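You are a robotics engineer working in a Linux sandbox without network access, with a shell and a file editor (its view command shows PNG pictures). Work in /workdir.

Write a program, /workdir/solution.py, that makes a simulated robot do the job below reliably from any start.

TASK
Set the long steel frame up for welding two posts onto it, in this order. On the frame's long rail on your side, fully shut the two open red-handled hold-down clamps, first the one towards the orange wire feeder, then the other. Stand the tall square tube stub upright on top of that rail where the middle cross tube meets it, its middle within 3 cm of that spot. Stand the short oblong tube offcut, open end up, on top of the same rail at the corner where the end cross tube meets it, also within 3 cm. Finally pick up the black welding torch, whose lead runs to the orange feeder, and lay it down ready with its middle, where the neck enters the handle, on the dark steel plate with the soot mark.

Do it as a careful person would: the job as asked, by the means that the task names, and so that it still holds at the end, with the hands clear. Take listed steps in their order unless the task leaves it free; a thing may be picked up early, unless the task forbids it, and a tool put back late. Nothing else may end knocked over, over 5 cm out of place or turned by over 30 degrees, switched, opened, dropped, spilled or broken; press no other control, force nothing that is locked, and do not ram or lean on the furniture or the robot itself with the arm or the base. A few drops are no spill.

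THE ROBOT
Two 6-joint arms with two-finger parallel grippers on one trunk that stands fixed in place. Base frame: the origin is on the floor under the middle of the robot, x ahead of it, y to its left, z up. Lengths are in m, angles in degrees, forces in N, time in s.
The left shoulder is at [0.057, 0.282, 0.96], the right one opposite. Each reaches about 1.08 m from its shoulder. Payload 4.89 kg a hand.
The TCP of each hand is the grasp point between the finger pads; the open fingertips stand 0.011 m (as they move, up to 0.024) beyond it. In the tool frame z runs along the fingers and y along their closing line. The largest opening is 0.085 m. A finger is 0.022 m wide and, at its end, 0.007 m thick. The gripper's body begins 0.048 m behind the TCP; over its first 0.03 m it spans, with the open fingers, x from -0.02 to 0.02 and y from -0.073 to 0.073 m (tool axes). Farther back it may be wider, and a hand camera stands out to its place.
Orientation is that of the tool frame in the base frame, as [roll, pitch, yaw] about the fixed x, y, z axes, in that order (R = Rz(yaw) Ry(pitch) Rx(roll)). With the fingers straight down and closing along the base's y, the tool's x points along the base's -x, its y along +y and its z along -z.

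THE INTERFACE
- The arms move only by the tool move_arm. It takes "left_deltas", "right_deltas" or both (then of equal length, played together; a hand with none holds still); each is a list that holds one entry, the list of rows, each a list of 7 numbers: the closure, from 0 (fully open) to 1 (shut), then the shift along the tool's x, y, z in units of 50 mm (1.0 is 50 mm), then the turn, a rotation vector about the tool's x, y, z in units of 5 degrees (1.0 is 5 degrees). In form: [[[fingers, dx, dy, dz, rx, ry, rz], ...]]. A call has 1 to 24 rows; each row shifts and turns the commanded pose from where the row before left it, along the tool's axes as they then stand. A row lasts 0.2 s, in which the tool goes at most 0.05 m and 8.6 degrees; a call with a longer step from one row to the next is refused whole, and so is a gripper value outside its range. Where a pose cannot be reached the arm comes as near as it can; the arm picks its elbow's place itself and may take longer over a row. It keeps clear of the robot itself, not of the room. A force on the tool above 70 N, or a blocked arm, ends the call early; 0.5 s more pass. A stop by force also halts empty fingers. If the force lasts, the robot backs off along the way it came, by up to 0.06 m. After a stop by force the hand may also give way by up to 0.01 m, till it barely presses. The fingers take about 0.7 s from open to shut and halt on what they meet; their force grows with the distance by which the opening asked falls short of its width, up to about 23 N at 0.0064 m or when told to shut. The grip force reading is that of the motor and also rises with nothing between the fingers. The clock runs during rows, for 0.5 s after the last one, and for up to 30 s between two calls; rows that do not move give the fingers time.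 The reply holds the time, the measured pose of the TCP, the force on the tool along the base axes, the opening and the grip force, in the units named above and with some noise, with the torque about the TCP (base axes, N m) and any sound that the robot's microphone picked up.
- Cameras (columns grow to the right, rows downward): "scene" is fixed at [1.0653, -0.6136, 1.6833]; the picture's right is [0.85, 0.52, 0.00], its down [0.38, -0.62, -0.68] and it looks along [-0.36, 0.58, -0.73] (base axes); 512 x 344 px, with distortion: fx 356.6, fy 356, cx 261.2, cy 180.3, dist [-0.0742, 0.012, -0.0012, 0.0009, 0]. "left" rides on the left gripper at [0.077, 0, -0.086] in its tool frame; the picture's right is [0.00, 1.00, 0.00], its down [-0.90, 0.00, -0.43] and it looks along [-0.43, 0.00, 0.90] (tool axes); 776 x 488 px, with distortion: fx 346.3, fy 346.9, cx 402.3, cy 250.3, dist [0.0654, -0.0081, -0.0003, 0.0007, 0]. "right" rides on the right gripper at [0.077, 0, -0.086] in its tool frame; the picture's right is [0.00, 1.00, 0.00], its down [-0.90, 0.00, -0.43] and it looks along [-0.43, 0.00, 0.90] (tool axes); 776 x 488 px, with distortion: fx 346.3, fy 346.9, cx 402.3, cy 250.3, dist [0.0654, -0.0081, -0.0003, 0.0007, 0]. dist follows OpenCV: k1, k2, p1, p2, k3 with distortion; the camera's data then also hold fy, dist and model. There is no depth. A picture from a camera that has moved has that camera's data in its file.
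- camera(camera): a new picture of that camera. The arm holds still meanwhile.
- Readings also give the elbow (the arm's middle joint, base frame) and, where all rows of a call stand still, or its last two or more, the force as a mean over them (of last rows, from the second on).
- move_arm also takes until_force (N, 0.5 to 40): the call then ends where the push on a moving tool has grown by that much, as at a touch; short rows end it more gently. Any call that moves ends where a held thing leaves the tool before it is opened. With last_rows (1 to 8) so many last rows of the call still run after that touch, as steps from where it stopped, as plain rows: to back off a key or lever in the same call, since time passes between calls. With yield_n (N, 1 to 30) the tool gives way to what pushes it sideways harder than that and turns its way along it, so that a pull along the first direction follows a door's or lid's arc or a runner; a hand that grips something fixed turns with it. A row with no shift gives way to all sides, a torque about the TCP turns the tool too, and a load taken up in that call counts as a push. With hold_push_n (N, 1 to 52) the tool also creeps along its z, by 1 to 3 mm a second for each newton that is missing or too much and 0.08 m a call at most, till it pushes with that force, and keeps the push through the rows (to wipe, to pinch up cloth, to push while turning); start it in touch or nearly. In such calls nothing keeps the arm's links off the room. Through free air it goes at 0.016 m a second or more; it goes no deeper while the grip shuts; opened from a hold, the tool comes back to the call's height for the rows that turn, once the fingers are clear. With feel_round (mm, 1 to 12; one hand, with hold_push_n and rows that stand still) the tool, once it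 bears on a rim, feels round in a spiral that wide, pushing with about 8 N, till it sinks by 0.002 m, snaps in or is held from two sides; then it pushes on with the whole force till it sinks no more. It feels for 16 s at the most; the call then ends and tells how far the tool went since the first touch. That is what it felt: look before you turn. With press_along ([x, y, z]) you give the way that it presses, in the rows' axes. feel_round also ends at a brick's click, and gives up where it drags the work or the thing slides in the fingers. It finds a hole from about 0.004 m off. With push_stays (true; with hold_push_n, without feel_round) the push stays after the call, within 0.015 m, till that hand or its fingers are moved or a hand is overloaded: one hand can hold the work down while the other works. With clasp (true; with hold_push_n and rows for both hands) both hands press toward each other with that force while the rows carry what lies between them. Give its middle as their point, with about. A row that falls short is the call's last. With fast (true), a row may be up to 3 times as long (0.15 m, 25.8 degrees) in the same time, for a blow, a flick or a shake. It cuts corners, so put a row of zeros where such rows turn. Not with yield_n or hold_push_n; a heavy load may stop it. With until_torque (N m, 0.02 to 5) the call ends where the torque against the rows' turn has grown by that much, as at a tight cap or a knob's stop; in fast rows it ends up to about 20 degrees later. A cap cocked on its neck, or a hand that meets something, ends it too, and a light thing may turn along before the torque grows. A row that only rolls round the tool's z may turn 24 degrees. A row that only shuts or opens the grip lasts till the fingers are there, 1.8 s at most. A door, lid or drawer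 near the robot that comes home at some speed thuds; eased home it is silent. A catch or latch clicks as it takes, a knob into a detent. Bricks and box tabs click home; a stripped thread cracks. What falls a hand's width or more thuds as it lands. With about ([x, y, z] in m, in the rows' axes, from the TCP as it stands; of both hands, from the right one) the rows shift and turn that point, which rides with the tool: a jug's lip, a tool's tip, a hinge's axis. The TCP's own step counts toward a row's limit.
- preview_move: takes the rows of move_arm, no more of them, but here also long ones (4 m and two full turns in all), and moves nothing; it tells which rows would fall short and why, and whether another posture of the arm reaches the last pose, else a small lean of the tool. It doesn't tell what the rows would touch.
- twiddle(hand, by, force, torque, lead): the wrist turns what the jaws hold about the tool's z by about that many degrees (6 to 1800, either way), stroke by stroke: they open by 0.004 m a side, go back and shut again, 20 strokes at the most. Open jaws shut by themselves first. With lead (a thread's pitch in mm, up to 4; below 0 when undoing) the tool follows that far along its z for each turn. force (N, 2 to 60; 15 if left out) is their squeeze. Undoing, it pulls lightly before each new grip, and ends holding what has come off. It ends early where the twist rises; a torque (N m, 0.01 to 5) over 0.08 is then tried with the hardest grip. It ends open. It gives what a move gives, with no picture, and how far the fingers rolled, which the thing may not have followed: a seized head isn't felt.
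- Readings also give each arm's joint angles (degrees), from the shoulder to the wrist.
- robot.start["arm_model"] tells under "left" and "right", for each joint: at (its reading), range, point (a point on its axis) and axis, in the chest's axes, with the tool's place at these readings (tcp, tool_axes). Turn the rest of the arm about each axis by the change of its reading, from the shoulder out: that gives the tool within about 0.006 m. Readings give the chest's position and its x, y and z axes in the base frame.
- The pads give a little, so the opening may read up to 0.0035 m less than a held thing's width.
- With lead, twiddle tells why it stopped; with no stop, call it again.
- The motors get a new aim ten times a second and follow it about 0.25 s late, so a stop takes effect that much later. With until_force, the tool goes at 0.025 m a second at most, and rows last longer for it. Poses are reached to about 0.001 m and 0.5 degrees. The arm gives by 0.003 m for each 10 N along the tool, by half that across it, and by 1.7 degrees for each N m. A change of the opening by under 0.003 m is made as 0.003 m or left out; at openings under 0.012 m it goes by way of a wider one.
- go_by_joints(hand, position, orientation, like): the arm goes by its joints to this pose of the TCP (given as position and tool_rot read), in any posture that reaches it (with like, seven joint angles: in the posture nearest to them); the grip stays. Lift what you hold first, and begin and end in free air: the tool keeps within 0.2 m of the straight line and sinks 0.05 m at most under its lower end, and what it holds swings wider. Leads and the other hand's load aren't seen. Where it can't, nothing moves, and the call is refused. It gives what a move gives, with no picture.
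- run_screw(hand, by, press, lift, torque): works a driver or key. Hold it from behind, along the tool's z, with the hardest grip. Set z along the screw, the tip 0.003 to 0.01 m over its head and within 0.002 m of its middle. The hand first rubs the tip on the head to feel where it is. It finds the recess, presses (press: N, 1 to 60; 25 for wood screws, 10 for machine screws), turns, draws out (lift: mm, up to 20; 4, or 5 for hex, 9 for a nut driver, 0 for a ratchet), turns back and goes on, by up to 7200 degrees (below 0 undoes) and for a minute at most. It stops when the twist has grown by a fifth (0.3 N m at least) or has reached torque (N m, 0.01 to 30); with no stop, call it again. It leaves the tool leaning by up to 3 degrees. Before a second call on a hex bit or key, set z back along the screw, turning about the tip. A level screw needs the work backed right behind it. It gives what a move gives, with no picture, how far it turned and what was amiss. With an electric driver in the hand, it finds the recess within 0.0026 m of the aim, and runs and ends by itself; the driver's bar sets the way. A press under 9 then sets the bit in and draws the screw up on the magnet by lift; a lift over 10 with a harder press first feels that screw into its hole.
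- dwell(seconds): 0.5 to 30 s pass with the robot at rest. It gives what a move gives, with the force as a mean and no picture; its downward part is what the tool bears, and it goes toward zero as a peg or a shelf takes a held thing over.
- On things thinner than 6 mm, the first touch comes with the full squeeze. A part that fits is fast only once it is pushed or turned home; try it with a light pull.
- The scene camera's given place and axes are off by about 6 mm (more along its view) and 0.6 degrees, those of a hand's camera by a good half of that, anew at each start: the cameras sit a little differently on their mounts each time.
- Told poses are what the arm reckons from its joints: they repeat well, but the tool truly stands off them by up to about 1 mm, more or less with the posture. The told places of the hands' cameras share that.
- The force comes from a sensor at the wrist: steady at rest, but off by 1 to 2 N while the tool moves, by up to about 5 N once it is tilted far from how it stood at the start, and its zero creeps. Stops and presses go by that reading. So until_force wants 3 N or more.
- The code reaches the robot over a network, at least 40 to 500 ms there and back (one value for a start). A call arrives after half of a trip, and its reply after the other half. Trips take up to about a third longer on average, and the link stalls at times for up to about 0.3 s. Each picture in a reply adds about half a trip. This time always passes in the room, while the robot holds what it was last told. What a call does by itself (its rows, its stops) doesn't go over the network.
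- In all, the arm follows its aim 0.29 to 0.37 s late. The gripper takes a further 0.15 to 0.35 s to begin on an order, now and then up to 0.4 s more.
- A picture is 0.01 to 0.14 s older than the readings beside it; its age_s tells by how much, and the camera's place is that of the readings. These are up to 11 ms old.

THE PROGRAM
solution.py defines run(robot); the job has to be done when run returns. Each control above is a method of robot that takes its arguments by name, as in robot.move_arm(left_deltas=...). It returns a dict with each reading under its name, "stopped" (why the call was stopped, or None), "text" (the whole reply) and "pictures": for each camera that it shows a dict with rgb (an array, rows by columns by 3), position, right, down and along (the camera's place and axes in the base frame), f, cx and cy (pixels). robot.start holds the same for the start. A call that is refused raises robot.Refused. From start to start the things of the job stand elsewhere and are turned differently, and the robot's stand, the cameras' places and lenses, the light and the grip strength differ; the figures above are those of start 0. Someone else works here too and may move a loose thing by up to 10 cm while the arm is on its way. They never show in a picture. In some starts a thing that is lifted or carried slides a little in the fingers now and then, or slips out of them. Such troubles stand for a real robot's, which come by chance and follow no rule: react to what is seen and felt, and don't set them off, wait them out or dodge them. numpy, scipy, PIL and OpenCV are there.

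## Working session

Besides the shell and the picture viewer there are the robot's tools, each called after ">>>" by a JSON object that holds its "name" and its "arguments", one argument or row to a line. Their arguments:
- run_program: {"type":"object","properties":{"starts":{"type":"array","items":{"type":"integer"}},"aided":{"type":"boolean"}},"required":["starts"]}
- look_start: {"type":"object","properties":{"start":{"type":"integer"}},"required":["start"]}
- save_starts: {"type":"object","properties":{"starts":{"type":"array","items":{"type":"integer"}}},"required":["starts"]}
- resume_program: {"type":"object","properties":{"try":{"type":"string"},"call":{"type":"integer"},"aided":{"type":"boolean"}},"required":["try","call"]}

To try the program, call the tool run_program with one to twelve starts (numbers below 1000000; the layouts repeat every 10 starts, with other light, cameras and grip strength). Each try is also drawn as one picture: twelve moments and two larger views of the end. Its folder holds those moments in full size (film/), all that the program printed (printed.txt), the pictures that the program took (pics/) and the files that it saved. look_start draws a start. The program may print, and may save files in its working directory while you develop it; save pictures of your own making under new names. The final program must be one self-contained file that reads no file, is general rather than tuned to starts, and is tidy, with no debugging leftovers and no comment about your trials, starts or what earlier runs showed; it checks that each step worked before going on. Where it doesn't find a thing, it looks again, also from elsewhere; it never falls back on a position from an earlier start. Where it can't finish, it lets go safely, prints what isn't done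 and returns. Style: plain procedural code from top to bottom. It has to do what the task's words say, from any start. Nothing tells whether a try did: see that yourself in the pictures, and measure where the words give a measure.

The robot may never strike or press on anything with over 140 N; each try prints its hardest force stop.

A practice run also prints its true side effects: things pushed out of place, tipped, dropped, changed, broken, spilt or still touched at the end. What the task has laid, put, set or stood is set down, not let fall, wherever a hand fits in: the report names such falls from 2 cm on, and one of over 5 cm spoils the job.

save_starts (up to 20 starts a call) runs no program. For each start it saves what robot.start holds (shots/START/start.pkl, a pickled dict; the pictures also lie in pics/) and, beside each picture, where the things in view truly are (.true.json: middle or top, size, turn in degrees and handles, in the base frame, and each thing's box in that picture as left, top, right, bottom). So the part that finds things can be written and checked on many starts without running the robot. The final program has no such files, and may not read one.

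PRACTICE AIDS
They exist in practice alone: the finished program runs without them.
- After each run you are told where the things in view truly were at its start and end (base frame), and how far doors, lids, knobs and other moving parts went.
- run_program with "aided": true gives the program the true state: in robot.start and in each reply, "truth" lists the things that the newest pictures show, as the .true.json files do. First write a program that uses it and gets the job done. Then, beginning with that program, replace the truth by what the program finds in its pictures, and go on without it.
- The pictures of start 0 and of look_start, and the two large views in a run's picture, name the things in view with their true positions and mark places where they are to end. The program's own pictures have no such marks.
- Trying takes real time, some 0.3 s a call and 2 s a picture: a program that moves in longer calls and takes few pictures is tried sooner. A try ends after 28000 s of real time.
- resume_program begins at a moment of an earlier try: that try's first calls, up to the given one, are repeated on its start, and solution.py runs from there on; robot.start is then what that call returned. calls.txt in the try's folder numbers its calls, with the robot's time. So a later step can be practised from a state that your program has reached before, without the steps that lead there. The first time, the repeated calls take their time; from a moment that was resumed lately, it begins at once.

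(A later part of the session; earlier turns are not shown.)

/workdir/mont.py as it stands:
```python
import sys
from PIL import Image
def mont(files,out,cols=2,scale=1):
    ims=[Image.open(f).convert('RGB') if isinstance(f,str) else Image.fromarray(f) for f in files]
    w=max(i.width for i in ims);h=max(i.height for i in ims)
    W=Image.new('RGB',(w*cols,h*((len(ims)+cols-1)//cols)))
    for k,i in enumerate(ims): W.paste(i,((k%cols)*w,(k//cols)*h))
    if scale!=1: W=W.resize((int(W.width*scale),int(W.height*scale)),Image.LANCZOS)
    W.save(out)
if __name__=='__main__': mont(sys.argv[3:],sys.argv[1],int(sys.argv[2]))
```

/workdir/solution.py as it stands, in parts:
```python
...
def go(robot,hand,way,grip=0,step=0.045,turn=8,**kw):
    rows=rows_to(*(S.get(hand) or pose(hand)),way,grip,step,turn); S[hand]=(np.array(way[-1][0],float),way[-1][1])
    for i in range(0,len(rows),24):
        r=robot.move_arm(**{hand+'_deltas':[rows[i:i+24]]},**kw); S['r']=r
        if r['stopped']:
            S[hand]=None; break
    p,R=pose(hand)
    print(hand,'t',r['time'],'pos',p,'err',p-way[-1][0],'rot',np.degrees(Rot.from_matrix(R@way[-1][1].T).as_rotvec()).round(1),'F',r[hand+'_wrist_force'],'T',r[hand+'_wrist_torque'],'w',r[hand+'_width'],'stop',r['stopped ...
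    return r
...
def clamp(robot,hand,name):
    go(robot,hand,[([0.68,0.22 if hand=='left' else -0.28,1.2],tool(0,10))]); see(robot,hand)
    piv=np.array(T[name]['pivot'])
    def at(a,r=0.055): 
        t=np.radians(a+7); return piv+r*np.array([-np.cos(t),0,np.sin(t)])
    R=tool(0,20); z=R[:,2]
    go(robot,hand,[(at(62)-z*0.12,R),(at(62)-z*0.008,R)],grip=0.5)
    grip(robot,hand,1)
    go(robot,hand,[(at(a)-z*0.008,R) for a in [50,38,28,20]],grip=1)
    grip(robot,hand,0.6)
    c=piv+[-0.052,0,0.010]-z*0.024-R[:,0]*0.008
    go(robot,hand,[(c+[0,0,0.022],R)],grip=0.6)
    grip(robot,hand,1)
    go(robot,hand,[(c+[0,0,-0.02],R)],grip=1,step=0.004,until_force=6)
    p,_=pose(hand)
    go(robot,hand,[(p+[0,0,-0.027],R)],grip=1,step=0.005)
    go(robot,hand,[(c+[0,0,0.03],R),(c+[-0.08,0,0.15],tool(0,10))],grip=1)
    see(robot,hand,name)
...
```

View /workdir/runs/006_start0/film.png

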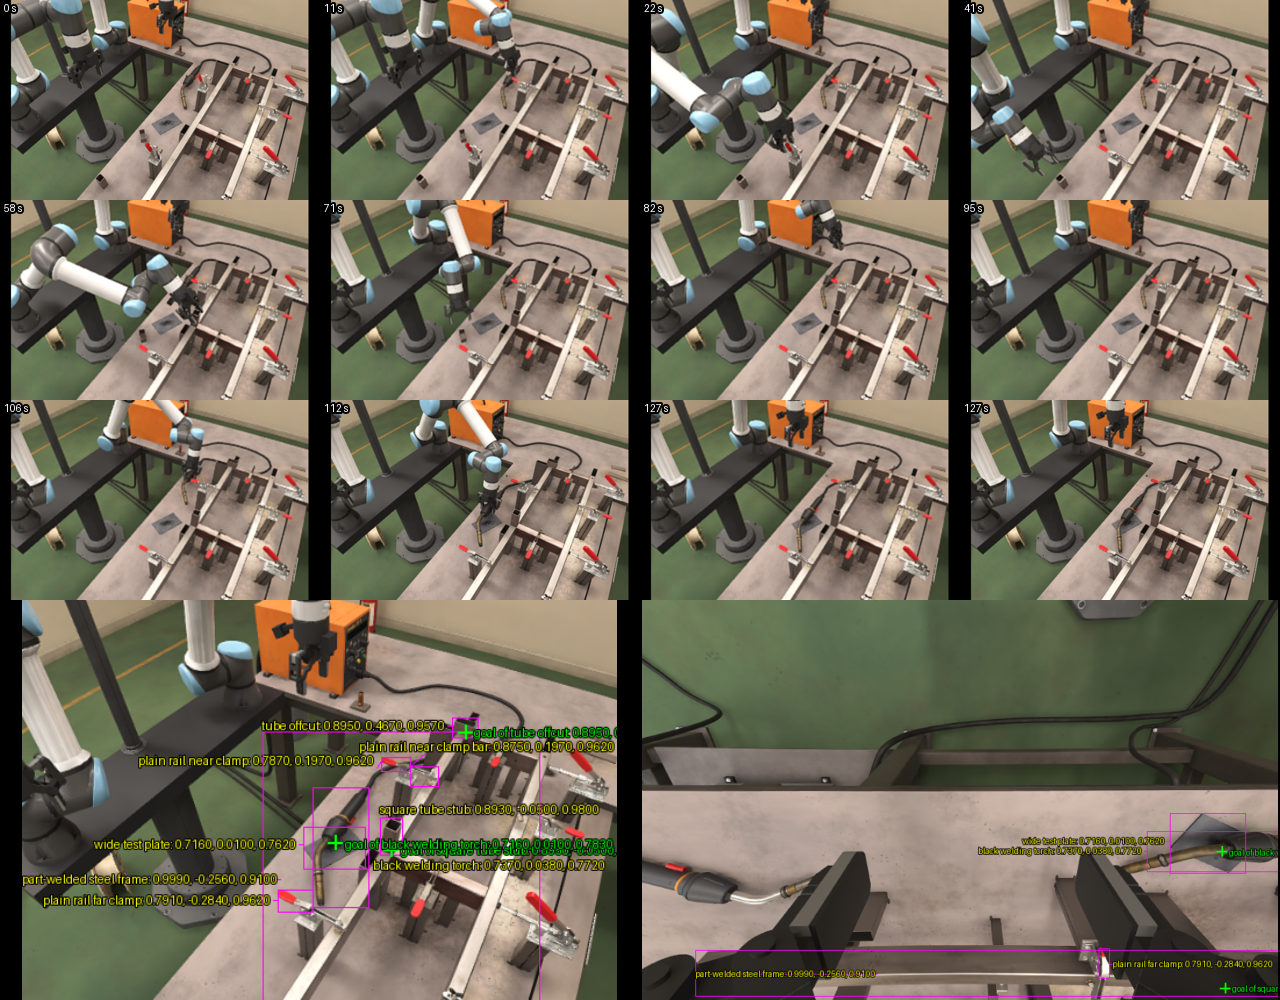

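```bash
cd /workdir; ls runs/006_start0/pics/*.png | xargs -n1 basename | tr '\n' ' '; F=($(ls runs/006_start0/pics/*.png | grep -v 000_)); python3 mont.py v/a.png 2 ${F[@]:6:6};  python3 mont.py v/b.png 2 ${F[@]:13:6}
```

```text
000_left.png 000_right.png 000_scene.png 002_left.png 015_left.png 017_left.png 019_right.png 032_right.png 034_right.png 037_right.png 039_right.png 042_right.png 046_right.png 048_right.png 052_right.png 057_left.png 060_left.png 062_left.png 066_left.png 070_left.png 073_left.png 076_left.png 079_left.png 081_left.png 084_left.png 087_left.png 090_left.png 091_scene.png 093_left.png 095_left.png 098_left.png 099_scene.png 108_left.png 111_left.png 112_scene.png 
```

View /workdir/v/a.png

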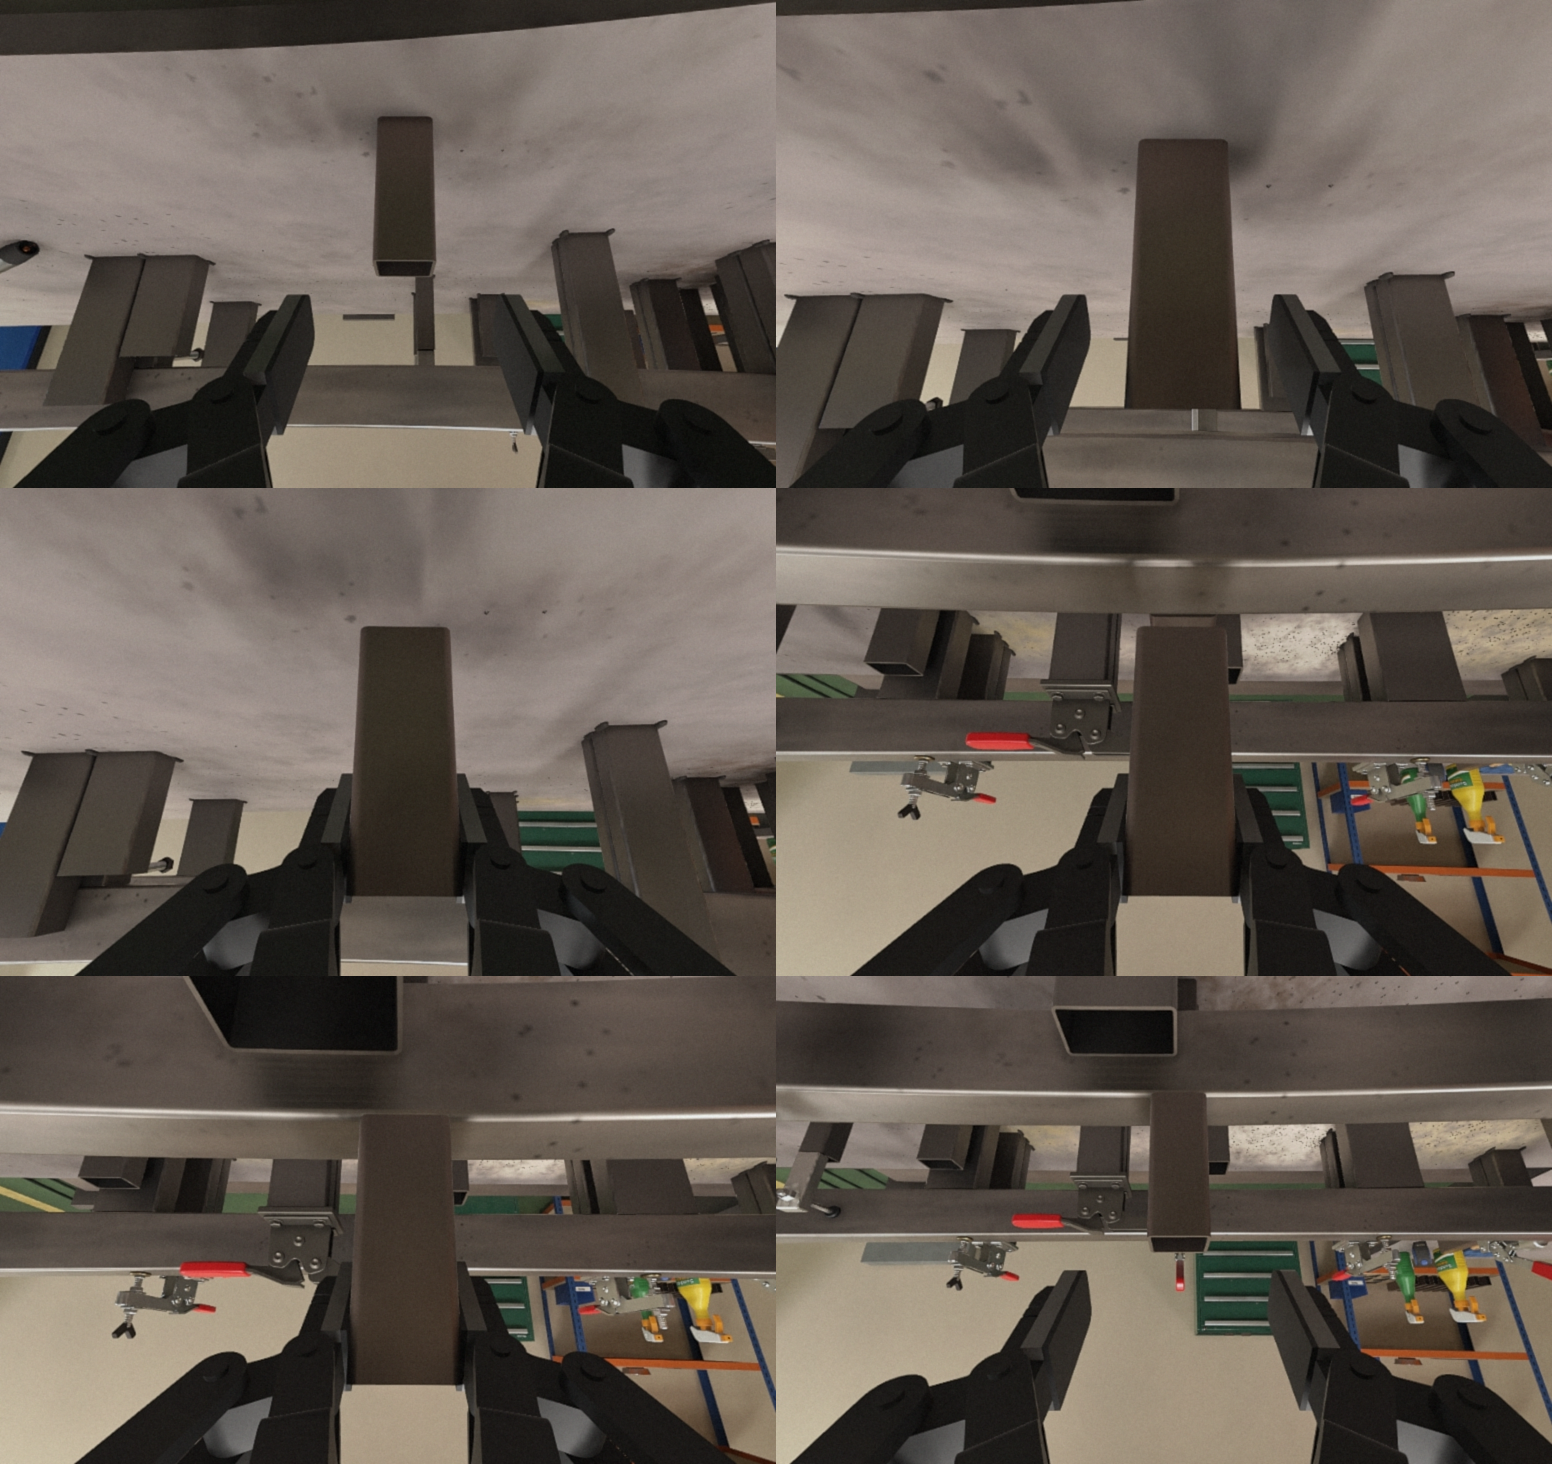

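View /workdir/v/b.png

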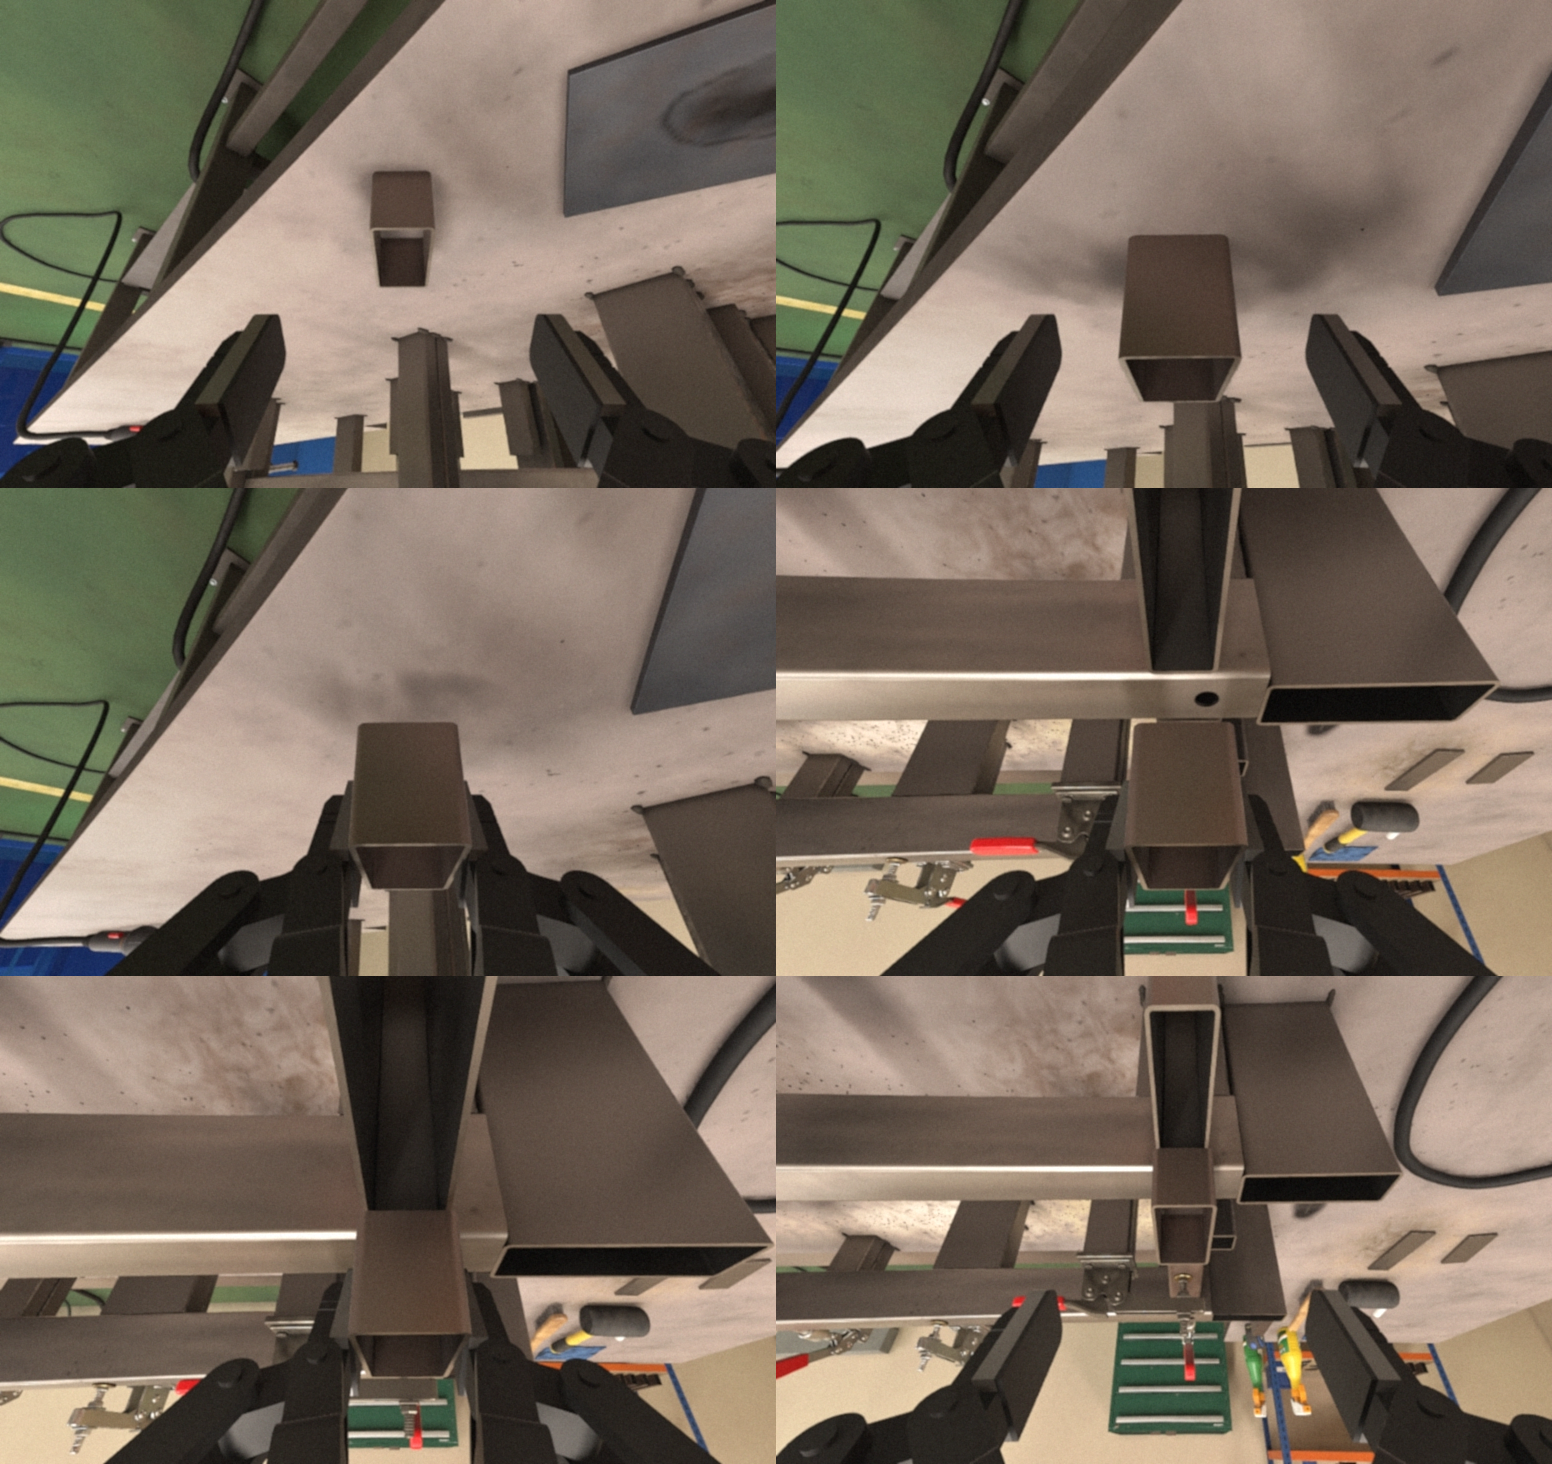

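```bash
cd /workdir; D=runs/006_start0/pics; python3 mont.py v/a.png 2 $D/079_left.png $D/081_left.png $D/087_left.png $D/098_left.png $D/108_left.png $D/111_left.png
python3 - <<'E'
s=open('solution.py').read()
s=s.replace("go(robot,hand,[(p+[0,0,-0.027],R)],grip=1,step=0.005)","go(robot,hand,[(p+[0,0,-0.012],R)],grip=1,step=0.004); go(robot,hand,[(p+[0,0,-0.025],R)],grip=1,step=0.0012)")
s=s.replace("{k:v for k,v in r.items() if not k.startswith(('left','right','chest','time','text','truth','pict','stopped'))},","")
s=s.replace("('left','right','chest','time'))]","('left','right','chest','time','stops so','stopped in'))]")
open('solution.py','w').write(s)
E
```

```text
(no output)
```

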